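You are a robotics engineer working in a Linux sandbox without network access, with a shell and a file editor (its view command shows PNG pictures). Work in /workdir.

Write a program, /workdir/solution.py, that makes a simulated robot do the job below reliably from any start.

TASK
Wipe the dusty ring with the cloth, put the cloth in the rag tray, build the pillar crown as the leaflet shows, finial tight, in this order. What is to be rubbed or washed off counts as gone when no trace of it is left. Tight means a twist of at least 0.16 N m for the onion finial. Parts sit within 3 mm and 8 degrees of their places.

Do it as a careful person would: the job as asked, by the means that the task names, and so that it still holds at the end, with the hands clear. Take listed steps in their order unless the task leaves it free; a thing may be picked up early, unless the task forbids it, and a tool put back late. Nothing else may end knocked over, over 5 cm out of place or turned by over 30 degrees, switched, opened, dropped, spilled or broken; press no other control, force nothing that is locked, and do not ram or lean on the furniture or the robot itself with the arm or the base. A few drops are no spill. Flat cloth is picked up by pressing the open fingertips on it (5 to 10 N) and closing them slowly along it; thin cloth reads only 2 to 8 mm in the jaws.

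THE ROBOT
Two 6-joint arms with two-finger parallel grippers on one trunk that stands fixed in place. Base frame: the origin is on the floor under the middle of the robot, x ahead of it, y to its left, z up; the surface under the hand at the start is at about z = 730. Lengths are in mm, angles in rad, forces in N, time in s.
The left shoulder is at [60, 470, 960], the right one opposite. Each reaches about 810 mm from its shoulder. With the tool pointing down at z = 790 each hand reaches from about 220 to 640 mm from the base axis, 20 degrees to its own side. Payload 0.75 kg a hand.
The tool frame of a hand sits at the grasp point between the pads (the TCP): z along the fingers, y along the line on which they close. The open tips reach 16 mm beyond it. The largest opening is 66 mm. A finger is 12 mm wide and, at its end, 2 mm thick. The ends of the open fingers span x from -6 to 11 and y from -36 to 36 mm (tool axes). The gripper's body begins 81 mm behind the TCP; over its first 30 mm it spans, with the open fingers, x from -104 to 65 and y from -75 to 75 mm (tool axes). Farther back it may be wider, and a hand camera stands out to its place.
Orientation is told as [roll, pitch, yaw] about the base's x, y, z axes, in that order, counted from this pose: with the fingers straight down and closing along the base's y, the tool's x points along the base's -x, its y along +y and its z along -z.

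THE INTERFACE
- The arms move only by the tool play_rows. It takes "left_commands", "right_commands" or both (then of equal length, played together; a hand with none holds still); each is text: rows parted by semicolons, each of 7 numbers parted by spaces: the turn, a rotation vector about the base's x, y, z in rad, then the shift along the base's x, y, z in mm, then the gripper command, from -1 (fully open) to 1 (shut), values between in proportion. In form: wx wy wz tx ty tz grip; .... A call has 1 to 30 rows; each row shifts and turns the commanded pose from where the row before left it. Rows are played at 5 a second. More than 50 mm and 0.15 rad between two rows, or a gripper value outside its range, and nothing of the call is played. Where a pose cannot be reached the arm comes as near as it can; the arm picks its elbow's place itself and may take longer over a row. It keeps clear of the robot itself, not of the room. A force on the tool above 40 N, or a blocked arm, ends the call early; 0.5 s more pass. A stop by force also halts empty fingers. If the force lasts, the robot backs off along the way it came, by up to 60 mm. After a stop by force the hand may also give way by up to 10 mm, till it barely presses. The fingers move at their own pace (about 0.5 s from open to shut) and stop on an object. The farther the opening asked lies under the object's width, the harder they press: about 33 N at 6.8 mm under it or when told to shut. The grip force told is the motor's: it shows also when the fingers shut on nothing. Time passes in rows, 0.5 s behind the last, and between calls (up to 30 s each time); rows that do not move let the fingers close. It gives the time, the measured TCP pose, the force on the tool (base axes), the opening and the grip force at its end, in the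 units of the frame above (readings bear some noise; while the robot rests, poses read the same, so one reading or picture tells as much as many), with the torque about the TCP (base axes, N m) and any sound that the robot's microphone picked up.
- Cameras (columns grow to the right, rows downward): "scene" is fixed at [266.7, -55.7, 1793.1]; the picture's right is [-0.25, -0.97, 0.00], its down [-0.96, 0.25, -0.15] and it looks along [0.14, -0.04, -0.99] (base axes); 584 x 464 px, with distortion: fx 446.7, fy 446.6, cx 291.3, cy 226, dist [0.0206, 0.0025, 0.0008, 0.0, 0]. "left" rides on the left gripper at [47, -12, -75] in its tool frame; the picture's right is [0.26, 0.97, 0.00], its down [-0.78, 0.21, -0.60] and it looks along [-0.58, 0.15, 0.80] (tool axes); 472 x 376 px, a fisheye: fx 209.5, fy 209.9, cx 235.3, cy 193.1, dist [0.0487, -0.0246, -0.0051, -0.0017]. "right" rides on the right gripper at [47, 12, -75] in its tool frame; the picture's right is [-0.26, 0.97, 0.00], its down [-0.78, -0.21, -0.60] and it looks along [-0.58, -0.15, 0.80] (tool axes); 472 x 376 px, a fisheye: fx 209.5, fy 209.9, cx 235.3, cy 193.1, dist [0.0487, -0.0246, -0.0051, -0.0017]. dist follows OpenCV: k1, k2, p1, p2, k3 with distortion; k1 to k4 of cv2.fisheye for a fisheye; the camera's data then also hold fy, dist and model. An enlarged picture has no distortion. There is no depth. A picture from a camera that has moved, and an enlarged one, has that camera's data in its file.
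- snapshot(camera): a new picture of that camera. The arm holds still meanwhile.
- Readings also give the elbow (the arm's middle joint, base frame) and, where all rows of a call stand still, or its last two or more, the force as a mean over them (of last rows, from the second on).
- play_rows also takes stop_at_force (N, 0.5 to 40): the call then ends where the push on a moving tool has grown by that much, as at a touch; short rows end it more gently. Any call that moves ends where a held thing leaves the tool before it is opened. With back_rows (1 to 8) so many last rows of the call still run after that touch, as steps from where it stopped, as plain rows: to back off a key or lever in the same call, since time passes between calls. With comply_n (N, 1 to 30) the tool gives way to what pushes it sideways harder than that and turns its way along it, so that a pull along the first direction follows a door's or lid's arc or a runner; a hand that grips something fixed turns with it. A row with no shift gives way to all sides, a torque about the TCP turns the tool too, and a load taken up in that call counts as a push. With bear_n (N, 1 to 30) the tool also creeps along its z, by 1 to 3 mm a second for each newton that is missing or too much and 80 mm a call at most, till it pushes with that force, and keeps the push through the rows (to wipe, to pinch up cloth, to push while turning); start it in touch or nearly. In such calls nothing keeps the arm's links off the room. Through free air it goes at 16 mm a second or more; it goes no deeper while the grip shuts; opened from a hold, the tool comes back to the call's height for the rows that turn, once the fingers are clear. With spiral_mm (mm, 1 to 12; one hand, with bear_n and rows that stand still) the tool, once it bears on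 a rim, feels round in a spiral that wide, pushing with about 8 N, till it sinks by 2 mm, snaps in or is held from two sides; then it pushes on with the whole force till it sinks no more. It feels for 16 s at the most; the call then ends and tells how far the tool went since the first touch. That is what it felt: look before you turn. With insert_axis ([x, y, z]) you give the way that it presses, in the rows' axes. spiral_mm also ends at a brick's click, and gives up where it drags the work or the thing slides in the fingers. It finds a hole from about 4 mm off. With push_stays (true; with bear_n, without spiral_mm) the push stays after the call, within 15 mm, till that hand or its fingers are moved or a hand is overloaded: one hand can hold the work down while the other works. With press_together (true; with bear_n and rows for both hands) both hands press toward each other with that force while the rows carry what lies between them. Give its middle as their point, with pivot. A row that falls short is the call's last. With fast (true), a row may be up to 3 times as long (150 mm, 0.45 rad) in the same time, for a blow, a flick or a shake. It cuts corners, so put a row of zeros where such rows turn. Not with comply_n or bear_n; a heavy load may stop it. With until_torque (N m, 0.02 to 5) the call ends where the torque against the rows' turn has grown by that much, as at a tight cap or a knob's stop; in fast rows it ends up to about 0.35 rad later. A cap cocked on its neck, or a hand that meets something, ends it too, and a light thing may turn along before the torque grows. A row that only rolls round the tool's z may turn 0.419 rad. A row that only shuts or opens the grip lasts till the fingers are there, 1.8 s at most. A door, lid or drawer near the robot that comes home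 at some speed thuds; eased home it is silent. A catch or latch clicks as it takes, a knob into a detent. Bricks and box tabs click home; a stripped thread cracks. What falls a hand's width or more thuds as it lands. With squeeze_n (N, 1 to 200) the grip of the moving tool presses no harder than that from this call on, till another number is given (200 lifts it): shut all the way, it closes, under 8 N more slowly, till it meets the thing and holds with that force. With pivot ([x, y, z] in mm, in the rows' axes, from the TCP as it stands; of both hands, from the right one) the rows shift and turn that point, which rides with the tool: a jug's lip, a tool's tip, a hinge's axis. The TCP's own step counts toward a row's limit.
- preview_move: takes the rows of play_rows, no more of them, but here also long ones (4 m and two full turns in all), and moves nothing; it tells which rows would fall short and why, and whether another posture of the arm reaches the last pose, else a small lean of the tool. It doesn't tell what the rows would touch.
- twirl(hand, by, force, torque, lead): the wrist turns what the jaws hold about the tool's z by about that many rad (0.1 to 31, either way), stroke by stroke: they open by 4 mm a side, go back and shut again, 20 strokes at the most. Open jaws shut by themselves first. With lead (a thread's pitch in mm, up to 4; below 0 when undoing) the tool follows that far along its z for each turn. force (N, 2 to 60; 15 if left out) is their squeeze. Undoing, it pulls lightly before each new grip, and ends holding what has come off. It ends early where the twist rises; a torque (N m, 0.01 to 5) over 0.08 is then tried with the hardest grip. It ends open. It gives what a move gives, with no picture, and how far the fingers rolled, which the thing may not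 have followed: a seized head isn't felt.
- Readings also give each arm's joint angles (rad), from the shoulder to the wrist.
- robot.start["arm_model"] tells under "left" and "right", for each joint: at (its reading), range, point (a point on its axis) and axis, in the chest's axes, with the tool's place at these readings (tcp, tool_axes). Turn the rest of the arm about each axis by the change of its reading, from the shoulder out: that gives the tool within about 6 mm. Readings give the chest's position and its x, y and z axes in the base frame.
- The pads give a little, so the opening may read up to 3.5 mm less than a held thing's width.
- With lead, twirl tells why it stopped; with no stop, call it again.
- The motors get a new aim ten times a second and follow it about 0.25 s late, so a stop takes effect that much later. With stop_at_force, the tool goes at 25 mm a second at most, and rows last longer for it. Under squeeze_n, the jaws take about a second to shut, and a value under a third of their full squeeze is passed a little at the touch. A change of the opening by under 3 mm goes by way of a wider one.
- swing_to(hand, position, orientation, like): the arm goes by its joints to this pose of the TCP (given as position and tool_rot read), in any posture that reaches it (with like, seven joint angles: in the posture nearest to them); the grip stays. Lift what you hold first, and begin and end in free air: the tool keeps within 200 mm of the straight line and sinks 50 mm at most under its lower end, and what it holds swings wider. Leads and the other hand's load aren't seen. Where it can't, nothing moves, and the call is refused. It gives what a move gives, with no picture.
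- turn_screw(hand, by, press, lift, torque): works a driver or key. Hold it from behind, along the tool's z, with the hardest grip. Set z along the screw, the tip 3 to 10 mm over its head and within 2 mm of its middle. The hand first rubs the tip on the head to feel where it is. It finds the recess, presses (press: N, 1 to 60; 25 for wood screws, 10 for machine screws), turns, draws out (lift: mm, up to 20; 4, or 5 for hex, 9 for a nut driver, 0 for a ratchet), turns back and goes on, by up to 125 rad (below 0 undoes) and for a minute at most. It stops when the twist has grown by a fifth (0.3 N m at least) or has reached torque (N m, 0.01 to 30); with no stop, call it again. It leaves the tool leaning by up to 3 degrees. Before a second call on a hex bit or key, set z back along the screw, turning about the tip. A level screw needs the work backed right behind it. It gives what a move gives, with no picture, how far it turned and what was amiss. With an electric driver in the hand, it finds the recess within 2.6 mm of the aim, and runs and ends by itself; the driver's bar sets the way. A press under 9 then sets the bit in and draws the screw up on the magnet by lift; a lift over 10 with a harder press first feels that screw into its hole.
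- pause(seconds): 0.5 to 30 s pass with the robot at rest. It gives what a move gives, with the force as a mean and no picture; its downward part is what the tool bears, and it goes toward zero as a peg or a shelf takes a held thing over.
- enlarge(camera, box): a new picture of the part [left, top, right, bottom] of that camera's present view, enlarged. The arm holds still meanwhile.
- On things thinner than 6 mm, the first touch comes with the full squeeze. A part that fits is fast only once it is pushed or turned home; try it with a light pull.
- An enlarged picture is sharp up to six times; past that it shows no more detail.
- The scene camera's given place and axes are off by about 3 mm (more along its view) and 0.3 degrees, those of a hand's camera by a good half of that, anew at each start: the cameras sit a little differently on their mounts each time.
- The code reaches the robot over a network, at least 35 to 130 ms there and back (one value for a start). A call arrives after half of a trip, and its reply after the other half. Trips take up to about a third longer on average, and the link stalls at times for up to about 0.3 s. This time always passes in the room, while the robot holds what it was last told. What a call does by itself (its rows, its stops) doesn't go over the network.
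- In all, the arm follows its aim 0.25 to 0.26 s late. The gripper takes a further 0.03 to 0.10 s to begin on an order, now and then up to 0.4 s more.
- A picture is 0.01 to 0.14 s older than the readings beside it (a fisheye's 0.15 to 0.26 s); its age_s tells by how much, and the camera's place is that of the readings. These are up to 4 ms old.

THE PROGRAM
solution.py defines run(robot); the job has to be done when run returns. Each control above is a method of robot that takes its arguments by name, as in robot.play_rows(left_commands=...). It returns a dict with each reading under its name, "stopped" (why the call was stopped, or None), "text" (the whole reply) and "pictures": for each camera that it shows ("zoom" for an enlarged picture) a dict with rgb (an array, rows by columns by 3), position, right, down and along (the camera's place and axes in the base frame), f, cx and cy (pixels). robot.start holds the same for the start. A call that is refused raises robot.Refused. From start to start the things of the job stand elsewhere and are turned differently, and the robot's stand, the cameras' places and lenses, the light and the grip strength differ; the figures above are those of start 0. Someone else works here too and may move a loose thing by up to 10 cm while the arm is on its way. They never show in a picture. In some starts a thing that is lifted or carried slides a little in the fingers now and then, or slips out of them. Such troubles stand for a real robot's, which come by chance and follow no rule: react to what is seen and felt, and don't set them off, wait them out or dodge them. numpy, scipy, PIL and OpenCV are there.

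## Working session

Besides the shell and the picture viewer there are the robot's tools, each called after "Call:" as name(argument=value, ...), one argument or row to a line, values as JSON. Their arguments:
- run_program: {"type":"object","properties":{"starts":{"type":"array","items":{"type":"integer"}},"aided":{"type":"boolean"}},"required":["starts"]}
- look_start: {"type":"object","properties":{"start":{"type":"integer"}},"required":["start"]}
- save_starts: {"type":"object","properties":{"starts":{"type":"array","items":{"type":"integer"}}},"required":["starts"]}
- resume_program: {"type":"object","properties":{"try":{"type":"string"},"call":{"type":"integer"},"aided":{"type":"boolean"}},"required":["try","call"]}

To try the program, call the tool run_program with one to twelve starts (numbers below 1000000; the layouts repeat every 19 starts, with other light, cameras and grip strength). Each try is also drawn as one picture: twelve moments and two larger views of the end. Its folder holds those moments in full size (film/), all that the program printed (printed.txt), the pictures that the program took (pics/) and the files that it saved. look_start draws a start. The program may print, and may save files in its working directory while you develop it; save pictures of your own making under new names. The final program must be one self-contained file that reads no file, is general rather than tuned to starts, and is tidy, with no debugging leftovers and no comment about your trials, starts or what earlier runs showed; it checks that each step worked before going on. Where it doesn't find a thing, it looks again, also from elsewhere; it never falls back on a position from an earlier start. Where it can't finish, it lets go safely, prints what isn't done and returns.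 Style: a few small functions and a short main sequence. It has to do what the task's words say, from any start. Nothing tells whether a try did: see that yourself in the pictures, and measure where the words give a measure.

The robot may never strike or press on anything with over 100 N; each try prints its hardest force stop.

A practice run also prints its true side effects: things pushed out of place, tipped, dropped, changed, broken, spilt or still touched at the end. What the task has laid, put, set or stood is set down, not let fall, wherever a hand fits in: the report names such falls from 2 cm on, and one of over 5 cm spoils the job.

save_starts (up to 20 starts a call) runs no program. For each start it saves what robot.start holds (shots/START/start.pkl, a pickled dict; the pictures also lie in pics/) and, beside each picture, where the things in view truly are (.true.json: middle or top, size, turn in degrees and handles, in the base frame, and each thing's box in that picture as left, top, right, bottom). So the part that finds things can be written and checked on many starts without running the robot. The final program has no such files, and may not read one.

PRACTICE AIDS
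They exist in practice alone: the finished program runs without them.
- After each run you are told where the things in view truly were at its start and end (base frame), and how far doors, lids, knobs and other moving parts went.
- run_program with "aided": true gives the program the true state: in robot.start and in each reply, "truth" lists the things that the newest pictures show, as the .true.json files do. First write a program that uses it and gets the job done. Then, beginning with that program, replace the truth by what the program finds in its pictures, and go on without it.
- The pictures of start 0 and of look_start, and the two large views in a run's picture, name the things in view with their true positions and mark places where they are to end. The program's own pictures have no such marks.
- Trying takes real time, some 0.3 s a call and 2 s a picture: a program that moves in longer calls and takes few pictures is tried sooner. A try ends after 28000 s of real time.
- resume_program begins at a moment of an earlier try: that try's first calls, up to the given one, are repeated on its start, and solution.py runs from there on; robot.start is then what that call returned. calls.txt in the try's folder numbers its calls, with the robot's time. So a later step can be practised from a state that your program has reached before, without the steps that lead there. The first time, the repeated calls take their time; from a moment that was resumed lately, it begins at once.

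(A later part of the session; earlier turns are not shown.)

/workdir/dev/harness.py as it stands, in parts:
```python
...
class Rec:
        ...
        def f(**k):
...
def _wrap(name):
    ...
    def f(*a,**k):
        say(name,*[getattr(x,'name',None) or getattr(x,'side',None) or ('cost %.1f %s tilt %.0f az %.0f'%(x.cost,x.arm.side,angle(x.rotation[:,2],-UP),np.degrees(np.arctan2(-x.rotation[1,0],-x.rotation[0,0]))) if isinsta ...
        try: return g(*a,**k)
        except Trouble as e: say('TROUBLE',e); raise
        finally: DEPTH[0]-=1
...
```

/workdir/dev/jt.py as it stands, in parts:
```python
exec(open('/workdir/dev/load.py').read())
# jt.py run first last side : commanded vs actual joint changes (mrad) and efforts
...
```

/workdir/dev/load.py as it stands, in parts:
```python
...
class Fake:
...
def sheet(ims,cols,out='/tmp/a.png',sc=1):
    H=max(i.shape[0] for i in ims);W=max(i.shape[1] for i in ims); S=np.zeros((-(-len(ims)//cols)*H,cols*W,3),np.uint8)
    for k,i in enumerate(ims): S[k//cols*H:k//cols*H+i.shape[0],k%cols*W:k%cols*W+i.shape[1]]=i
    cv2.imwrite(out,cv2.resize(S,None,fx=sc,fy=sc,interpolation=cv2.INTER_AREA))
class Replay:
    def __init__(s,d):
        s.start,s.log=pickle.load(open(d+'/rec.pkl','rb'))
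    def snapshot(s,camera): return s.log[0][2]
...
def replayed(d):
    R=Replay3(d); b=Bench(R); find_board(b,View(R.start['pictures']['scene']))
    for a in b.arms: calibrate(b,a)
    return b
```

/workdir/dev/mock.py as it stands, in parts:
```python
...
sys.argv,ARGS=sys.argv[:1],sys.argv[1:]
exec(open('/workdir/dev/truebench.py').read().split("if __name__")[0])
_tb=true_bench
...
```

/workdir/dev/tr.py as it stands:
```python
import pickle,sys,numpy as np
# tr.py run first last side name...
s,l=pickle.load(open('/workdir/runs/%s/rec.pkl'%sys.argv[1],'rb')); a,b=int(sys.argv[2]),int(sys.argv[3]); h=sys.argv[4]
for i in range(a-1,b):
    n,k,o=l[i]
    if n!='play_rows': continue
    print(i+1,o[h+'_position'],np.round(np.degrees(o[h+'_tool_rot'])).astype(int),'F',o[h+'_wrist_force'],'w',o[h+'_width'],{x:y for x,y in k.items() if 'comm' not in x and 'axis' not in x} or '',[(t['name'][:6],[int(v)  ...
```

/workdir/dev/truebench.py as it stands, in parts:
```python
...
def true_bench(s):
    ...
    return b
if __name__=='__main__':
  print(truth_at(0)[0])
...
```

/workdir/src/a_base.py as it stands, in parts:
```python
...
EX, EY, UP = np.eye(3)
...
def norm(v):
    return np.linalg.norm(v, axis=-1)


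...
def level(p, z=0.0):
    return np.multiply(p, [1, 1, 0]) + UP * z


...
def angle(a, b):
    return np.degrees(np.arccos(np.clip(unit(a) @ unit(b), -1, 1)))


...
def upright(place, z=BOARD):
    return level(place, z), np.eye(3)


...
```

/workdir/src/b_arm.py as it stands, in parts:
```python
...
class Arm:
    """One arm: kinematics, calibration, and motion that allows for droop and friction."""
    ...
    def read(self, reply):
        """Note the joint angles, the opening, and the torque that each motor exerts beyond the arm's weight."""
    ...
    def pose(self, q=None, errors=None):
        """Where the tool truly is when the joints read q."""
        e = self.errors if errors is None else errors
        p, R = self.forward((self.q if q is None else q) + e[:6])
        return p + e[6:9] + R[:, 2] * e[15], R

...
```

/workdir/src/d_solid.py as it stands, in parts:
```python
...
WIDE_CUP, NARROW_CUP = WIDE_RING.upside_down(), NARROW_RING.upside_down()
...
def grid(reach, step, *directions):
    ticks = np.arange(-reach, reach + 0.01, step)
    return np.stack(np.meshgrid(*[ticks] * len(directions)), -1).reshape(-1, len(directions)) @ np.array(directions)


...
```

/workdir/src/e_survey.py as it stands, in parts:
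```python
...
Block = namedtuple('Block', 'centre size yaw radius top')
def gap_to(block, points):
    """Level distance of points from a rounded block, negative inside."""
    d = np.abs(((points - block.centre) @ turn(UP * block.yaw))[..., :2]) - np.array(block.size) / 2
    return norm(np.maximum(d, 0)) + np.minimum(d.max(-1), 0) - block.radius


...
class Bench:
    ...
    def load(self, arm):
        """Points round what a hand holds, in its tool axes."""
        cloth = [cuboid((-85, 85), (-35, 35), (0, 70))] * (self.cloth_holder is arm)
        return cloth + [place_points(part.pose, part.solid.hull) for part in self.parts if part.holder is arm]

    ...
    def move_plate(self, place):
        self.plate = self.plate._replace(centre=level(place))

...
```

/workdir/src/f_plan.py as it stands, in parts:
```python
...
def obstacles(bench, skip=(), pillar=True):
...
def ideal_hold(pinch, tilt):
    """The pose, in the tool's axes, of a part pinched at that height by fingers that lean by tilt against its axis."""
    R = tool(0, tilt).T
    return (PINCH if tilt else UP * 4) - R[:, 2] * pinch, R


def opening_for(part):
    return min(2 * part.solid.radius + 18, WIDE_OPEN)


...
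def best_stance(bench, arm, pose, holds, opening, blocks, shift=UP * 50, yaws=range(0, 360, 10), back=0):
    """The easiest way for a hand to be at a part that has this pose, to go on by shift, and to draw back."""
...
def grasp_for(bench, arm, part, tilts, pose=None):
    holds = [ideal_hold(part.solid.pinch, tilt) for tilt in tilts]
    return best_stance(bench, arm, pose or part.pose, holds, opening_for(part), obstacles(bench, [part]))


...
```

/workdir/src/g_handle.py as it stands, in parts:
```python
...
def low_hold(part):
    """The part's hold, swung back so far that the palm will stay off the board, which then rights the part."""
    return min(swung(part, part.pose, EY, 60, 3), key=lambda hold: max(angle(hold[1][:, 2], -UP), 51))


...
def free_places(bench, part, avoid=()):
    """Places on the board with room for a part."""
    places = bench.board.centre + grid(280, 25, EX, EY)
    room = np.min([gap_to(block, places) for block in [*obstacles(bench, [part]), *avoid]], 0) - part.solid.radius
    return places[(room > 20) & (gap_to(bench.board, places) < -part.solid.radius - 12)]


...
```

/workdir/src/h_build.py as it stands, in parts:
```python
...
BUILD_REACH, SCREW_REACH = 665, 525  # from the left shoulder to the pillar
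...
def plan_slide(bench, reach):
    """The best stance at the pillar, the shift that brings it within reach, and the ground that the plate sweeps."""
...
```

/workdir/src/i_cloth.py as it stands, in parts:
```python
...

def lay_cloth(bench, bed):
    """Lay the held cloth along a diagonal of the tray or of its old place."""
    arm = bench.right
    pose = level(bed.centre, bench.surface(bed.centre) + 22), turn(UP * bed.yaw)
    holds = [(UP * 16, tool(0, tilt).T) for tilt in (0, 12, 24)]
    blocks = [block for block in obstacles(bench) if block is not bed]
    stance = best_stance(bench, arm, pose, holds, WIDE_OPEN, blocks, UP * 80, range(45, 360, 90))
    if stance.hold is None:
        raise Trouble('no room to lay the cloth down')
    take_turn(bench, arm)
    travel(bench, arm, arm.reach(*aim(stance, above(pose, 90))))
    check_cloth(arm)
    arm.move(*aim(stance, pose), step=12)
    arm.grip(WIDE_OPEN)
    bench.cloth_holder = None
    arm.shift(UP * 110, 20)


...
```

View /workdir/runs/043_start46/film.png

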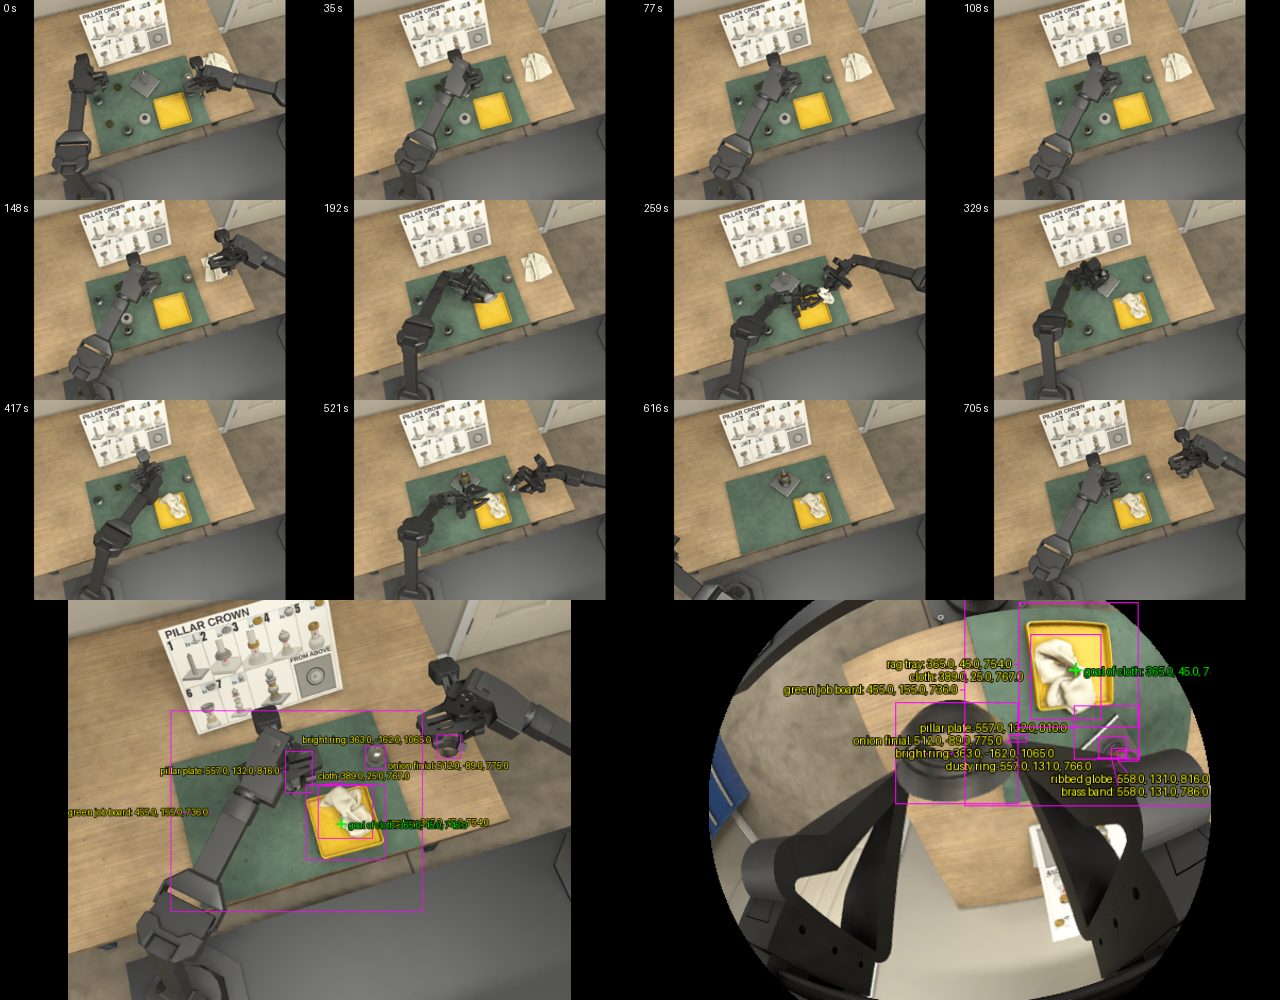

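```bash
cd /workdir && grep -n "tray Block\|tray \[" runs/043_start*/log.txt | cut -c1-330 | sed 's/Block(centre=array//g; s/, radius=0//g; s/np.float64//g'; cat > /tmp/t46.py <<'E'
exec(open('/workdir/dev/truebench.py').read().split("if __name__")[0])
b=replayed('runs/043_start46'); T=true_bench(8)
b.tray,b.plate=T.tray,T.plate
b.cloth=Block(np.array([389,25,0.]),(170,120),0.7,0,777)
for p in b.rings[:4]: p.fitted=True
b.finial.pose=T.finial.pose
r=b.rings[4]; r.solid=NARROW_CUP; r.holder=b.right
for tilt in (30,40,50):
    r.pose=ideal_hold(r.solid.pinch,tilt)
    out=[]
    for place in free_places(b,r):
        later=grasp_for(b,b.left,r,r.tilts[:1],upright(place)).cost
        l2=grasp_for(b,b.left,r,r.tilts,upright(place)).cost
        drop=best_stance(b,b.right,upright(place),[low_hold(r)],opening_for(r),obstacles(b,[r])).cost
        if drop<99: out.append((place[:2].round(),round(drop,1),round(later,1),round(l2,1)))
    print(tilt); print(*out,sep='\n')
E
python3 /tmp/t46.py
```

```text
runs/043_start38/log.txt:43:  99   242   tray [ 387.5 -177.5    0. ] ([ 387.5, -177.5,    0. ]), size=(160, 160), yaw=(0.0), top=767.0) ([ 419.1, -185.8,    0. ]), size=(160.06683349609375, 101.33639526367188), yaw=(0.7678561210341781), top=777.0)
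runs/043_start39/log.txt:45: 102   255   tray [377.5  12.5   0. ] None None
runs/043_start43/log.txt:44:  99   241   tray [450.  -87.5   0. ] ([450. , -87.5,   0. ]), size=(160, 160), yaw=(0.17453292519943295), top=767.0) ([455., -89.,   0.]), size=(150.44375610351562, 107.81059265136719), yaw=(0.6375487807400643), top=777.0)
runs/043_start44/log.txt:47: 105   250   tray [372.5 -82.5   0. ] ([372.5, -85. ,   0. ]), size=(160, 160), yaw=(0.0), top=767.0) ([387.9, -78. ,   0. ]), size=(145.9456329345703, 104.39404296875), yaw=(1.2924966586718887), top=777.0)
runs/043_start46/log.txt:55: 119   302   tray [372.5  37.5   0. ] ([375.,  40.,   0.]), size=(160, 160), yaw=(0.0), top=767.0) ([394.,  23.,   0.]), size=(127.145263671875, 70.19038391113281), yaw=(0.5645694450193232), top=777.0)
runs/043_start49/log.txt:49: 111   289   tray [ 380.  -167.5    0. ] ([ 382.5, -167.5,    0. ]), size=(160, 160), yaw=(0.0), top=767.0) ([ 390.1, -154.6,    0. ]), size=(169.779296875, 90.74030303955078), yaw=(0.743755578433397), top=777.0)
runs/043_start50/log.txt:43:  99   238   tray [ 440. -175.    0.] ([ 440. , -177.5,    0. ]), size=(160, 160), yaw=(0.0), top=767.0) ([ 456.2, -162.5,    0. ]), size=(159.49368286132812, 123.90773010253906), yaw=(0.5404194674908075), top=777.0)
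runs/043_start55/log.txt:47: 106   254   tray [385.  -92.5   0. ] ([385. , -92.5,   0. ]), size=(160, 160), yaw=(1.4660765716752369), top=767.0) ([412.3, -74. ,   0. ]), size=(171.473388671875, 84.85281372070312), yaw=(0.7853981633974483), top=777.0)
runs/043_start56/log.txt:45:  98   241   tray [387.5 -77.5   0. ] ([387.5, -80. ,   0. ]), size=(160, 160), yaw=(0.0), top=767.0) ([390.7, -82.8,   0. ]), size=(127.2791976928711, 127.27919006347656), yaw=(0.7853981633974483), top=777.0)
runs/043_start59/log.txt:46: 103   252   tray [337.5 -22.5   0. ] ([340. , -22.5,   0. ]), size=(160, 160), yaw=(0.0), top=767.0) ([336.1, -28.8,   0. ]), size=(137.88461303710938, 102.30769348144531), yaw=(0.3947911278930359), top=777.0)
runs/043_start66/log.txt:65: 129   342   tray [ 365. -115.    0.] ([ 365. , -117.5,    0. ]), size=(160, 160), yaw=(0.0), top=767.0) ([ 383.7, -120.5,    0. ]), size=(127.48662567138672, 98.26512908935547), yaw=(1.0447299327095576), top=777.0)
runs/043_start72/log.txt:43:  98   239   tray [390.  -77.5   0. ] ([390., -80.,   0.]), size=(160, 160), yaw=(0.0), top=767.0) ([413.6, -74.1,   0. ]), size=(167.69358825683594, 89.95013427734375), yaw=(0.5485494990875741), top=777.0)
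30
(array([305., -82.]), np.float64(4.9), inf, inf)
(array([430., -82.]), np.float64(6.6), inf, inf)
40
(array([305., -82.]), np.float64(5.2), inf, inf)
(array([430., -82.]), np.float64(7.4), inf, inf)
50
(array([305., -82.]), np.float64(5.5), inf, inf)
(array([430., -82.]), np.float64(6.6), inf, inf)
(array([605., -82.]), np.float64(12.0), inf, inf)
```

```bash
cd /workdir && cat > /tmp/mc2.py <<'E'
exec(open('/workdir/dev/truebench.py').read().split("if __name__")[0])
rng=np.random.default_rng(1)
def options(b,r,tilts):
    res=[]
    for place in free_places(b,r):
        if norm(level(place-b.right.shoulder))>740: continue
        drop=best_stance(b,b.right,upright(place),[low_hold(r)],opening_for(r),obstacles(b,[r])).cost
        if drop<99: res.append([drop+grasp_for(b,b.left,r,[t],upright(place)).cost for t in tilts])
    res=np.array(res).reshape(-1,len(tilts))
    return ' '.join('%d:%4.1f(%2d)'%(t,res[:,i].min(initial=np.inf),(res[:,i]<99).sum()) for i,t in enumerate(tilts))
for s in map(int,sys.argv[1:]):
    b=true_bench(s)
    if norm(level(b.plate.centre-b.left.shoulder))>BUILD_REACH+8:
        st,shift,swept=plan_slide(b,BUILD_REACH); b.move_plate(b.plate.centre+shift)
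    b.cloth=Block(b.tray.centre+[10,0,0],(170,110),0.7,0,777)
    for p in b.rings[:4]: p.fitted=True; p.pose=None
    r=b.rings[4]; home=r.pose; r.solid=NARROW_CUP; r.holder=b.right; r.pose=ideal_hold(r.solid.pinch,32)
    o=options(b,r,(45,41,30)); o2=''
    if norm(level(b.plate.centre-b.left.shoulder))>SCREW_REACH+8:
        st,shift,swept=plan_slide(b,SCREW_REACH); b.move_plate(b.plate.centre+shift)
        o2=options(b,r,(45,41,30))
    print(s,o,'| slid',o2,flush=True)
E
(python3 /tmp/mc2.py 0 1 2 3 4 5 6 7 8 > /tmp/o1 2>&1 & python3 /tmp/mc2.py 9 10 11 12 13 14 15 16 17 18 > /tmp/o2 2>&1; wait); cat /tmp/o1 /tmp/o2
```

```text
0 45: 2.5(53) 41: 2.2(53) 30: 1.3(52) | slid 45: 2.7(45) 41: 2.3(43) 30: 1.5(38)
1 45: 7.5( 3) 41: 7.4( 8) 30: 6.6( 5) | slid 45: 7.5( 5) 41: 7.4(15) 30: 6.6( 7)
2 45: 4.4(14) 41: 4.3(14) 30: 3.9(14) | slid 45: 5.0(12) 41: 4.4(12) 30: 3.9(12)
3 45: 2.5(40) 41: 2.3(40) 30: 1.5(40) | slid 45: 2.5(45) 41: 2.2(43) 30: 1.3(38)
4 45: 2.6(25) 41: 2.5(27) 30: 2.2(26) | slid 45: 2.9(33) 41: 2.7(36) 30: 2.2(32)
5 45: 2.5(38) 41: 2.4(38) 30: 1.9(38) | slid 45: 2.5(38) 41: 2.4(38) 30: 1.9(38)
6 45: 2.6(26) 41: 2.4(26) 30: 2.1(26) | slid 45: 2.8(27) 41: 2.5(27) 30: 2.1(24)
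7 45: 2.7(28) 41: 2.6(28) 30: 2.2(28) | slid 45: 3.1(36) 41: 2.8(36) 30: 2.2(31)
8 45: inf( 0) 41:17.1( 2) 30:15.8( 2) | slid 45:21.0( 1) 41:16.0( 2) 30:11.9( 2)
9 45: 2.5(29) 41: 2.3(29) 30: 1.8(29) | slid 45: 2.6(37) 41: 2.3(37) 30: 1.8(33)
10 45: 2.5(47) 41: 2.4(47) 30: 1.8(47) | slid 45: 4.5(36) 41: 4.0(34) 30: 2.4(27)
11 45: 2.5(33) 41: 2.3(33) 30: 1.7(33) | slid 45: 5.8(18) 41: 5.0(14) 30: 2.6(11)
12 45: 2.5(53) 41: 2.2(54) 30: 1.4(55) | slid 45: 2.5(65) 41: 2.2(66) 30: 1.4(64)
13 45: 2.7(17) 41: 2.6(19) 30: 2.3(17) | slid 45: 2.7(18) 41: 2.6(19) 30: 2.3(17)
14 45: 4.9(20) 41: 4.3(25) 30: 3.9(20) | slid 
15 45: 2.6(25) 41: 2.4(24) 30: 2.0(24) | slid 45: 2.7(24) 41: 2.5(23) 30: 2.0(21)
16 45: 2.5(40) 41: 2.3(40) 30: 1.5(40) | slid 45: 2.5(50) 41: 2.2(49) 30: 1.3(44)
17 45: 2.5(32) 41: 2.4(31) 30: 2.0(28) | slid 45: 2.9(27) 41: 2.5(26) 30: 2.0(23)
18 45: 2.6(27) 41: 2.4(27) 30: 2.0(27) | slid 45: 2.6(27) 41: 2.4(27) 30: 2.0(27)
```

```bash
cd /workdir && cat > /tmp/lay.py <<'E'
exec(open('/workdir/dev/truebench.py').read().split("if __name__")[0])
for s in range(19):
    b=true_bench(s); c=b.board.centre; f=lambda p:'%4d,%4d'%tuple((p-c)[:2])
    print('%2d'%s,'board %d,%4d'%tuple(c[:2]),'tray',f(b.tray.centre),'%3d'%np.degrees(b.tray.yaw),'plate',f(b.plate.centre),'|',*[f(p.pose[0])+' |' for p in b.parts],'cloth',f(b.cloth.centre))
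E
python3 /tmp/lay.py; cat /tmp/mc.py
```

```text
 0 board 463,  10 tray  -80,-190   0 plate  105,  30 |  -60,  46 | -101, -73 |    4, 277 | -133,  -1 |  102, 168 |  119,-261 | cloth   89,-421
 1 board 463, 109 tray  -85, -94   0 plate   88, -81 |    1,  67 |   97, 218 |   37, 147 |   97, 219 |   14, 259 |  127,-230 | cloth   89,-420
 2 board 413, 160 tray  -80,-190   0 plate  112, -48 |  -18, 123 |  -30, -61 |  -68, 220 |   71,  54 |   35, 289 |   68,-190 | cloth   89,-421
 3 board 463,  10 tray  -80,-190   0 plate  135,-141 |  -46, -61 | -150, 111 |  115, 162 |  -17, 120 |  162,  80 |   69,-255 | cloth   89,-421
 4 board 413, 110 tray  -80,-190   0 plate   90, -30 |   18, 154 |  -13,  26 |  -86,  35 |  148, 192 |  -66, 208 |  150,-223 | cloth   89,-421
 5 board 457,  84 tray   -6,-174   0 plate  117, 132 |  101, -19 | -154,  -4 |  -53,  91 |   88, 254 | -125, 188 |  151,-139 | cloth   95,-395
 6 board 457, 101 tray  -81,-190   0 plate  113, -49 |    5,  86 | -134, 193 |  154, 170 |  102,  90 |  -86, -53 |  131,-222 | cloth   95,-412
 7 board 463,  10 tray  -80,-190   0 plate   91,-120 |  -27,   2 | -115, 151 |  148,  85 |   -6, 109 |   83, 214 | -114, -56 | cloth   89,-421
 8 board 455, 155 tray  -90,-110   0 plate   99, -21 |  -87,  32 |  119, 121 | -125, 128 |  -61, 208 |   74, 234 |   57,-244 | cloth   97,-416
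 9 board 457,  16 tray  -91,-134   0 plate  112, -95 |  -94, 221 |  185, 201 |   31, 258 |   75,  49 |  -79,  91 |   63,-237 | cloth   95,-427
10 board 413,  10 tray  -80,-190   0 plate  133, -99 | -128,  18 |  158,  90 |  -32, -22 |   17, 272 |  -29, 167 |  126,-237 | cloth   89,-421
11 board 460,  25 tray  -84,-189   0 plate   98, -49 |  -76, -46 | -123,  49 |  116, 197 |  -11, 254 |   -7,  86 |  161,-245 | cloth   92,-436
12 board 465,  19 tray  -26,-195   0 plate  106,  46 |  -43,  41 | -148,  83 | -141,  -6 |   97, 227 |   22, 185 |  141,-193 | cloth   87,-430
13 board 461, 117 tray  -71,-168   0 plate  135,  26 |  -22, -16 |    5, 119 |  166, 204 |    5, 120 | -146, 139 |  155,-228 | cloth   91,-428
14 board 413, 160 tray  -80,-190   0 plate   60, -16 |   57, 102 |  -80, -50 |   34, 265 |  -71, 145 |  136, 237 |  179,  69 | cloth   89,-421
15 board 463, 110 tray  -80,-190   0 plate  117, -37 |  -71, -15 | -163,  35 |  113, 182 |   14,  90 | -124, 163 |  134,-297 | cloth   89,-421
16 board 463,  10 tray  -80,-190   0 plate   90, -30 | -145, 167 |   61, 137 |   63, 210 |  -64, 160 |  -27, -43 |   79,-143 | cloth   89,-421
17 board 463,  60 tray  -79,-150   0 plate  136,  47 |  -96, 218 |   11, 268 |  139, 213 |  -45,  26 | -128, -21 |  143,-180 | cloth   89,-421
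18 board 463, 110 tray  -80,-190   0 plate  106,  56 |  -94, 203 |  -13, -71 |  144, 192 |  -16, 221 |   88, -73 |   92,-179 | cloth   89,-421
import sys
exec(open('/workdir/dev/truebench.py').read().split("if __name__")[0])
rng=np.random.default_rng(int(sys.argv[1]))
def ok(b,p):
    if grasp_for(b,b.left,p,p.tilts).cost<=9: return 'direct'
    g=[grasp_for(b,a,p,[t]) for a in b.arms for t in ANY_TILTS]
    c=min(x.cost for x in g)
    return 'relay' if c<9 else 'hard' if c<np.inf else 'NONE'
from collections import Counter
C=Counter()
for s in map(int,sys.argv[2:]):
    b=true_bench(s)
    def slide(reach):
        while norm(level(b.plate.centre-b.left.shoulder))>reach+8:
            st,sh,sw=plan_slide(b,reach); bl=in_the_way(b,sw)
            if bl:
                g=[grasp_for(b,a,bl[0],[t]) for a in b.arms for t in ANY_TILTS]; bl[0].pose=upright(best_place(b,bl[0],g,sw)[1])
            else: b.move_plate(b.plate.centre+sh)
    slide(BUILD_REACH)
    for p in b.parts:
        if p is b.finial: slide(SCREW_REACH)
        home=p.pose; res=[ok(b,p)]; n=0
        for k in range(200):
            pl=home[0]+heading(rng.uniform(0,360))*rng.uniform(50,100)
            if gap_to(b.board,pl)>-p.solid.radius or min(gap_to(x,pl) for x in obstacles(b,[p])[4:])<p.solid.radius+12: continue
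            p.pose=upright(pl); r=ok(b,p); res.append(r); C[r]+=1; n+=1
            if r in('NONE',): print('  ',s,p.name,r,pl[:2].round(),'plate',b.plate.centre[:2].round(),'d',norm(level(pl-b.plate.centre)).round(),'near',[(q.name[:6],int(norm(level(pl-q.pose[0])))) for q in b.loose() if q is not p and norm(level(pl-q.pose[0]))<110],'tray',gap_to(b.tray,pl).round(),flush=True)
            if n>=8: break
        if res[0] in('hard','NONE'): print(s,p.name,'HOME',res[0])
        p.pose=None; p.fitted=True
        if p is b.rings[0]: b.cloth=Block(b.tray.centre,(160,160),b.tray.yaw,0,777)
print(C)
```

```bash
cd /workdir && cat > /tmp/t8.py <<'E'
exec(open('/workdir/dev/truebench.py').read().split("if __name__")[0])
s=int(sys.argv[1])
b=true_bench(s)
b.cloth=Block(b.tray.centre+[10,0,0],(170,110),0.7,0,777)
for p in b.rings[:4]: p.fitted=True; p.pose=None
r=b.rings[4]; home=r.pose; r.solid=NARROW_CUP; r.holder=b.right; r.pose=ideal_hold(r.solid.pinch,32)
def table(tag):
    places = b.board.centre + grid(280, 12.5, EX, EY)
    room = np.min([gap_to(block, places) for block in obstacles(b, [r])], 0) - r.solid.radius
    places=places[(room > 15) & (gap_to(b.board, places) < -r.solid.radius - 8)]
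    out=[]
    for place in places:
        if norm(level(place-b.right.shoulder))>740: continue
        drop=best_stance(b,b.right,upright(place),[low_hold(r)],opening_for(r),obstacles(b,[r])).cost
        if drop<99:
            l=[grasp_for(b,b.left,r,[t],upright(place)).cost for t in (45,41,35,28,20)]
            if min(l)<99: out.append((drop+min(l),place[:2].round(),round(drop,1),np.round(l,1)))
    print(tag,len(out)); [print('  ',*o[1:]) for o in sorted(out,key=cost_of)[:6]]
table('as is')
f=b.finial.pose; b.finial.pose=None; table('no finial')
st,shift,swept=plan_slide(b,SCREW_REACH); b.move_plate(b.plate.centre+shift); print(b.plate.centre); table('no finial, slid')
b.finial.pose=f; table('slid')
E
python3 /tmp/t8.py 8
```

```text
as is 22
   [325. -88.] 1.6 [inf 6.4 1.7 1.9 4. ]
   [375. -88.] 1.4 [inf 7.2 2.6 3.  6.9]
   [300. -88.] 1.7 [inf 6.4 2.4 2.3 3.5]
   [312. -88.] 1.9 [inf 6.5 2.2 2.2 4.1]
   [388. -88.] 1.3 [inf 7.7 3.8 3.8 inf]
   [400. -88.] 1.3 [inf 7.5 4.1 4.9 inf]
no finial 78
   [325. -88.] 1.6 [inf 6.4 1.7 1.9 4. ]
   [375. -88.] 1.4 [inf 7.2 2.6 3.  6.9]
   [300. -88.] 1.7 [inf 6.4 2.4 2.3 3.5]
   [312. -88.] 1.9 [inf 6.5 2.2 2.2 4.1]
   [438. -75.] 1.1 [inf 8.  3.7 6.3 inf]
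   [450. -75.] 1.0 [inf 8.5 3.9 7.1 inf]
[506. 218.   0.]
no finial, slid 78
   [325. -88.] 1.6 [inf 6.4 1.7 1.9 4. ]
   [375. -88.] 1.4 [inf 7.2 2.6 3.  6.9]
   [300. -88.] 1.7 [inf 6.4 2.4 2.3 3.5]
   [312. -88.] 1.9 [inf 6.5 2.2 2.2 4.1]
   [438. -75.] 1.1 [inf 8.  3.7 6.3 inf]
   [450. -75.] 1.0 [inf 8.5 3.9 7.1 inf]
slid 22
   [325. -88.] 1.6 [inf 6.4 1.7 1.9 4. ]
   [375. -88.] 1.4 [inf 7.2 2.6 3.  6.9]
   [300. -88.] 1.7 [inf 6.4 2.4 2.3 3.5]
   [312. -88.] 1.9 [inf 6.5 2.2 2.2 4.1]
   [388. -88.] 1.3 [inf 7.7 3.8 3.8 inf]
   [400. -88.] 1.3 [inf 7.5 4.1 4.9 inf]
```

```bash
cd /workdir && cat > /tmp/cl.py <<'E'
exec(open('/workdir/dev/load.py').read())
import re
ims=[]
for d in sorted(glob.glob('runs/043_start*')):
    L=open(d+'/log.txt').read().split('\n'); s,log=pickle.load(open(d+'/rec.pkl','rb'))
    n=int(next(l for l in L if ' tray [' in l).split()[0])
    i=next(k for k,l in enumerate(L) if 'lay_cloth' in l)
    mv=next(l for l in L[i:] if ' move r' in l); m=int(mv.split()[0])
    pk=next(l for l in L if ' cloth [' in l); k=int(pk.split()[0])
    tr=lambda n,w:[t for t in log[n-1][2]['truth'] if w in t['name']]
    o=log[m-1][2]; a=Arm(Fake(0),'right'); a.read(o); p,R=a.pose()
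    c=tr(n,'cloth')[0]; t=tr(n,'tray')[0]; off=np.subtract(c['centre'],t['centre'])
    c0=tr(k,'cloth')[0]
    print(d[-2:],'pick aim-true',np.array(re.findall(r'[-\d.]+',pk.split('[')[1].split(']')[0]),float)[:2]-c0['centre'][:2],'size',c0['size'],'| aim-tray',np.array(re.findall(r'[-\d.]+',mv.split('[')[1].split(']')[0]),float)[:2]-t['centre'][:2],'off',off,'tool',(off*[1,1,0])@R,'x',R[:2,0],'tilt %.0f'%angle(R[:,2],-UP),c['size'])
    ims.append(np.asarray(log[n-1][2]['pictures']['right']['rgb'])[...,::-1].copy()); cv2.putText(ims[-1],d[-2:],(3,14),0,.5,(0,255,255),1)
sheet([i[:300,60:420] for i in ims],4)
E
python3 /tmp/cl.py
```

```text
Traceback (most recent call last):
  File "/tmp/cl.py", line 12, in <module>
    c=tr(n,'cloth')[0]; t=tr(n,'tray')[0]; off=np.subtract(c['centre'],t['centre'])
                                                                       ~^^^^^^^^^^
KeyError: 'centre'
```

View /tmp/a.png

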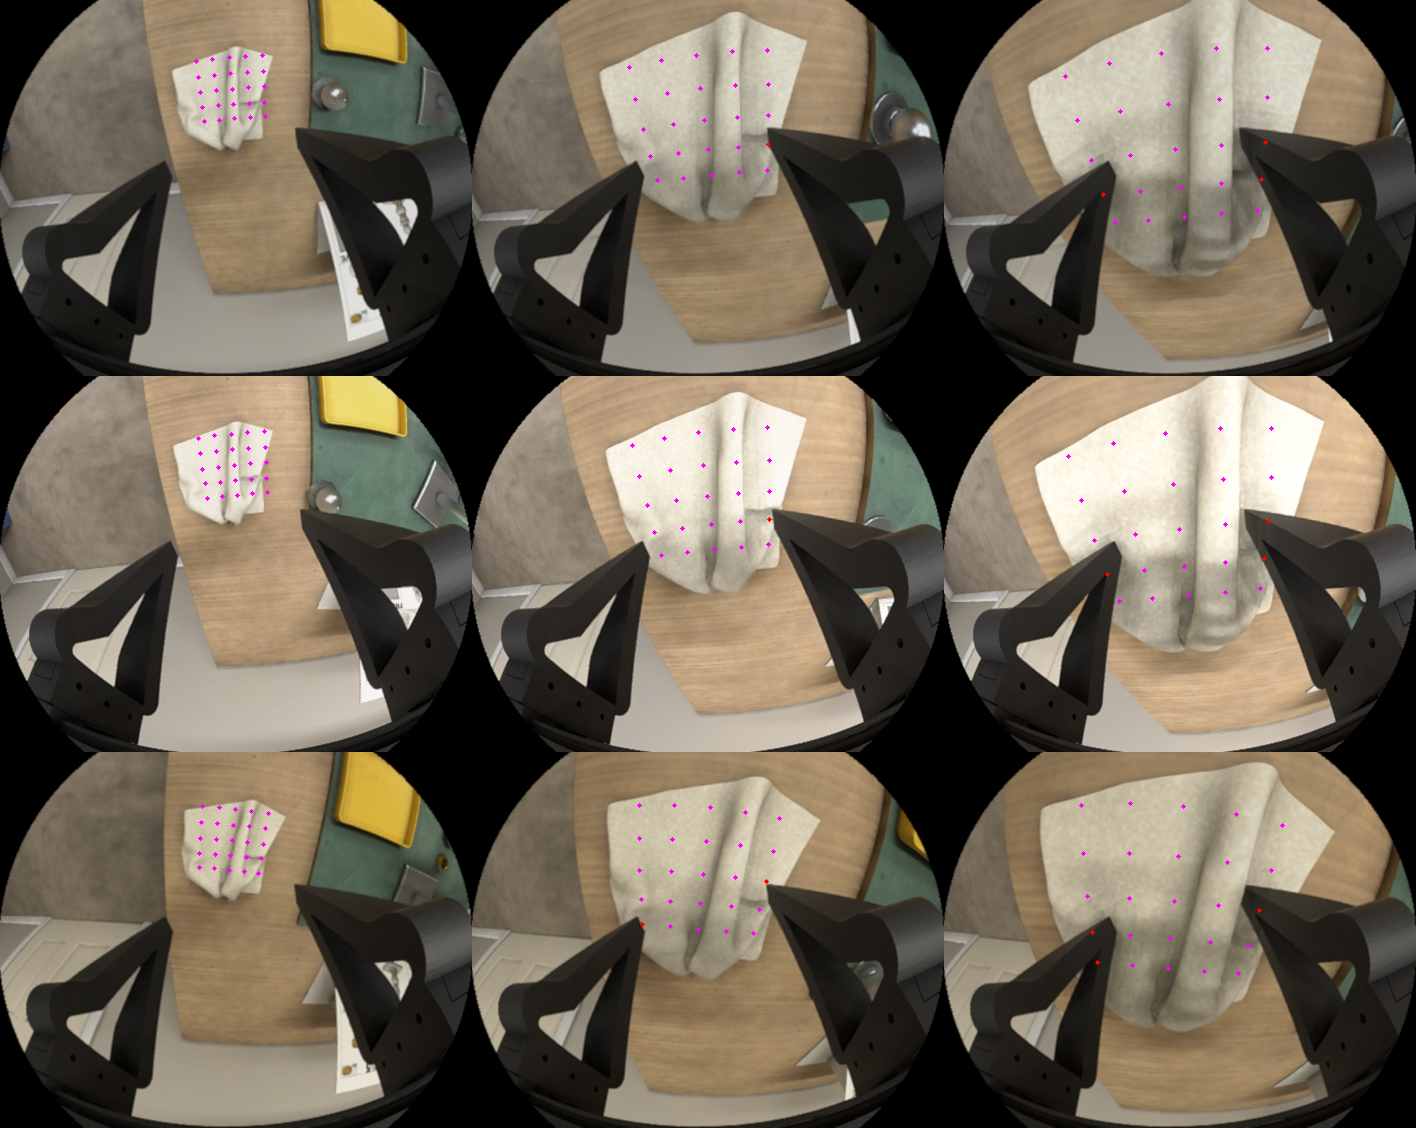

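```bash
cd /workdir && sed -i "s/if w in t\['name'\]\]/if w in t['name'] and 'centre' in t]/" /tmp/cl.py && sed -i "s/c=tr(n,'cloth')\[0\]; t=tr(n,'tray')\[0\]/c=(tr(n,'cloth') or [{'centre':[0,0,0],'size':0}])[0]; t=(tr(n,'tray') or [c])[0]/" /tmp/cl.py && python3 /tmp/cl.py
```

```text
Traceback (most recent call last):
  File "/tmp/cl.py", line 14, in <module>
    print(d[-2:],'pick aim-true',np.array(re.findall(r'[-\d.]+',pk.split('[')[1].split(']')[0]),float)[:2]-c0['centre'][:2],'size',c0['size'],'| aim-tray',np.array(re.findall(r'[-\d.]+',mv.split('[')[1].split(']')[0]),float)[:2]-t['centre'][:2],'off',off,'tool',(off*[1,1,0])@R,'x',R[:2,0],'tilt %.0f'%angle(R[:,2],-UP),c['size'])
                                                                                                                                   ~~^^^^^^^^
KeyError: 'size'
```

```bash
cd /workdir && sed -i "s/c0\['size'\]/''/; s/,c\['size'\])/)/" /tmp/cl.py && python3 /tmp/cl.py; python3 - <<'E'
import pickle
s,log=pickle.load(open('/workdir/runs/043_start46/rec.pkl','rb'))
for t in log[118][2]['truth']:
    if 'cloth' in t['name'] or 'tray' in t['name']: print(t)
E
```

```text
38 pick aim-true [-15.    1.1] size  | aim-tray [4.5 2.5] off [ 23. -11.  10.] tool [ -6.57 -24.63  -0.48] x [-0.65 -0.76] tilt 2
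39 pick aim-true [-17.8  -5. ] size  | aim-tray [-5.1 -7.1] off [ 20. -14.  12.] tool [ -3.88 -23.96   2.58] x [-0.65 -0.65] tilt 23
43 pick aim-true [-17.4   1. ] size  | aim-tray [-2.9 -0.2] off [16. -4. 10.] tool [ -5.48 -15.47   1.64] x [-0.55 -0.81] tilt 11
44 pick aim-true [-23.1   3.1] size  | aim-tray [-3.5  6.5] off [17.  7.  9.] tool [-17.46  -5.74  -0.52] x [-0.76 -0.65] tilt 2
46 pick aim-true [-9.6 -7.5] size  | aim-tray [  2.9 -12.1] off [ 24. -20.  13.] tool [ -1.95 -31.15   1.43] x [-0.63 -0.66] tilt 23
49 pick aim-true [-14.3  -2.8] size  | aim-tray [ 4.  -4.5] off [12. 10.  6.] tool [-15.43  -2.38  -0.65] x [-0.66 -0.75] tilt 2
50 pick aim-true [-15.9   0.9] size  | aim-tray [1. 1.] off [17.  7. 15.] tool [-17.22  -6.45  -0.03] x [-0.73 -0.68] tilt 1
55 pick aim-true [-18.1  -3.1] size  | aim-tray [ 1.  -2.5] off [19. 11. 14.] tool [-21.74  -3.01  -0.58] x [-0.79 -0.61] tilt 2
56 pick aim-true [-12.5   0.9] size  | aim-tray [4.5 2.5] off [13.  0.  9.] tool [-9.88 -8.44 -0.17] x [-0.76 -0.65] tilt 1
59 pick aim-true [-11.9   6.7] size  | aim-tray [2.1 5.1] off [8. 0. 7.] tool [-6.19 -5.01  0.81] x [-0.77 -0.61] tilt 10
66 pick aim-true [-19.7   1.4] size  | aim-tray [-1.  3.] off [12.  2. 11.] tool [-9.79 -7.19 -0.72] x [-0.7  -0.72] tilt 4
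72 pick aim-true [-10.4   1.8] size  | aim-tray [7.  2.5] off [23.  4. 11.] tool [-19.63 -12.61  -0.94] x [-0.74 -0.68] tilt 2
{'name': 'cloth', 'centre': [389.0, 25.0, 767.0], 'corners': [[318.0, 27.0, 748.0], [332.0, -19.0, 747.0], [439.0, -19.0, 755.0], [431.0, 93.0, 746.0]], 'top_z': 811.0}
{'name': 'rag tray', 'top': [365.0, 45.0, 746.0], 'size': [150.0, 150.0], 'yaw': 88.0}
{'name': 'rag tray', 'centre': [365.0, 45.0, 754.0], 'size': [160.0, 160.0, 25.0], 'yaw': 88.0, 'tilt': 0, 'foot_top_z': [742.0, 767.0]}
```

View /tmp/a.png

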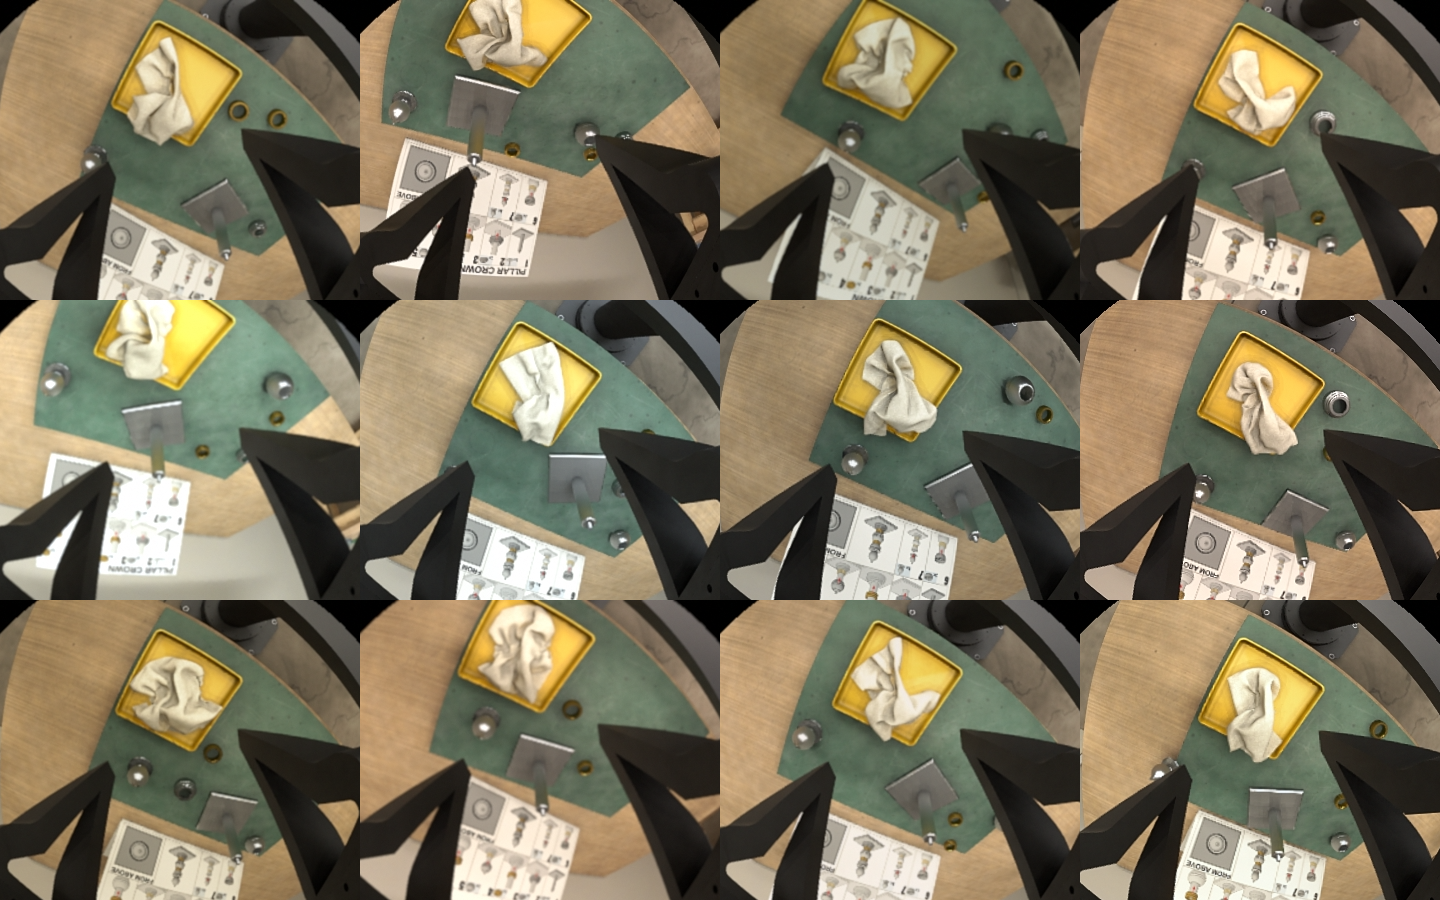

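```bash
cd /workdir && for r in 38 49; do echo == $r; grep -n -B6 -A8 "left the tool" runs/043_start$r/log.txt | tail -16 | cut -c1-190; done; python3 dev/tr.py 043_start38 384 396 left finial; sed -n '388,392p' runs/043_start38/calls.txt | cut -c1-200
```

```text
== 38
--
269- 379   963     fit r26h67 q0.44 [448.7 127.9 881.2] moved [-1.   0.2 -1.8] lean [ 0.1 -0.1] vs true [2.7 3.8 1.7] tilt 0
270- 380   965     move l [448.7 127.9 914.2] err [ 0.7  0.3 -4.6] calls 1 E [-0.3  2.4  1.8  0.1 -0.4 -0. ] w 65.7
271- 383   978     STOP stopped in row 24 (left hand): the torque grew by the amount asked; the commanded pose is now the measured one
272- 384   979     rolled True -0.450 -0.236 [445.1 126.8 907. ] 37.2
273- 387   987     fit r26h67 q0.44 [443.9 129.7 880.8] moved [-4.8  1.8 -2.2] lean [ 0. -0.] vs true [2.9 3.7 2.3] tilt 0
274- 388   989     move l [443.9 129.7 908.8] err [ 0.8 -1.4  1.4] calls 1 E [-0.5 -3.5  1.5  0.1 -0.5 -0. ] w 65.9
275: 390   994     STOP stopped in row 6 (left hand): the held thing left the tool; the commanded pose is now the measured one
276- 391   995     press 10 {} went [ 0.5 -1.  -7. ] E [-0.   1.1 -0.6 -0.1  0.5 -0. ] w 36.4 []
277- 393   997     cinch 2.831 0.306 [445.5 127.7 904.1] 35.7
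278- 394   998     cinch 2.793 0.273 [445.7 127.6 904. ] 35.7
279- 395  1000     cinch 2.747 0.329 [446.4 127.5 903.7] 35.7
280- 396  1001     cinch 2.704 0.377 [446.4 127.4 903.6] 35.7
281- 398  1005     move l [447.4 127.8 959.2] err [ 0.6 -1.2  4.9] calls 1 E [-0.3 -4.1 -2.3  0.1  0.4 -0. ] w 65.9
282- 398  1005 withdraw
283- 406  1029 end; real 2235 s
== 49
267- 362   921     fit r26h67 q0.41 [406.2  86.4 880.8] moved [-1.3  2.4 -2.2] lean [0.1 0. ] vs true [ 6.3 -1.6  1.3] tilt 0
268- 363   923     move l [406.2  86.4 913.8] err [-0.7 -0.7  1.2] calls 1 E [-0.3 -3.2  0.2 -0.   0.2 -0. ] w 65.9
269- 366   931     STOP stopped in row 12 (left hand): the torque grew by the amount asked; the commanded pose is now the measured one
270- 367   932     rolled True 1.285 -0.173 [406.2  88.3 916.1] 38.9
271- 370   937     fit r26h67 q0.42 [403.8  87.3 880.6] moved [-2.4  0.9 -2.4] lean [0.1 0.1] vs true [ 6.9 -1.7  2.1] tilt 0
272- 371   939     move l [403.8  87.3 908.6] err [ 0.1 -0.9  1.3] calls 1 E [ 0.2 -3.4  1.7 -0.  -0.4  0. ] w 66.0
273: 373   945     STOP stopped in row 12 (left hand): the held thing left the tool; the commanded pose is now the measured one
274- 374   946     press 10 {} went [ 1.  -1.8 -8.6] E [ 0.1  0.6 -0.3 -0.   0.3  0. ] w 35.3 []
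275- 376   948     cinch 2.831 0.181 [406.1  84.1 901.4] 34.3
276- 377   949     cinch 2.796 0.227 [406.1  84.  901.5] 34.3
277- 378   950     cinch 2.756 0.258 [406.1  83.9 901.4] 34.3
278- 379   951     cinch 2.719 0.279 [406.1  83.8 901.5] 34.3
279- 380   952     cinch 2.677 0.303 [406.   83.7 901.4] 34.3
280- 381   954     cinch 2.630 0.279 [406.8  83.2 901.4] 34.3
281- 382   955     cinch 2.592 0.299 [406.7  83.3 901.4] 34.3
384 [442.6, 117.8, 905.4] [  5   2 -71] F [-2.1, 2.7, 0.0] w 37.2  [('onion ', [441, 126, 912], 0)]
385 [442.7, 117.8, 905.4] [  5   2 -71] F [-1.9, 2.1, -0.7] w 65.9  [('onion ', [441, 126, 912], 0)]
386 [442.9, 118.2, 909.4] [ -5  -1 118] F [-1.7, 2.0, 1.9] w 65.9  [('onion ', [441, 126, 912], 0)]
388 [442.1, 119.2, 908.9] [ -6   0 118] F [16.7, -17.2, 0.0] w 65.9  [('onion ', [441, 126, 912], 0)]
389 [441.9, 119.8, 909.9] [ -6   0 117] F [6.5, -7.0, 0.1] w 38.5 {'squeeze_n': 4} [('onion ', [441, 126, 912], 0)]
390 [442.2, 118.7, 902.8] [ -6   1 117] F [-4.8, 6.0, -0.3] w 36.4 {'bear_n': 10} [('onion ', [441, 126, 912], 0)]
391 [442.2, 118.7, 902.9] [ -6   1 117] F [-5.2, 5.7, -0.4] w 36.4  [('onion ', [441, 126, 912], 0)]
392 [442.3, 118.7, 903.0] [ -6   1 117] F [-0.7, 0.9, 0.7] w 35.7 {'squeeze_n': 200} [('onion ', [441, 126, 912], 0)]
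393 [442.6, 118.5, 902.7] [ -6   2 116] F [5.5, -7.6, 13.8] w 35.7 {'bear_n': 10} [('onion ', [441, 126, 912], 0)]
394 [442.7, 118.4, 902.6] [ -6   2 114] F [5.2, -6.9, 14.3] w 35.7 {'bear_n': 10} [('onion ', [442, 126, 912], 0)]
395 [443.3, 118.3, 902.2] [ -6   2 112] F [2.7, -5.2, 17.5] w 35.7 {'bear_n': 10} [('onion ', [442, 126, 912], 0)]
396 [443.3, 118.3, 902.1] [ -6   2 109] F [2.7, -5.7, 14.0] w 35.7 {'bear_n': 10} [('onion ', [442, 126, 912], 0)]
388 988.9 s play_rows
389 992.4 s play_rows
390 994.0 s play_rows
391 995.0 s play_rows
392 996.1 s play_rows
```

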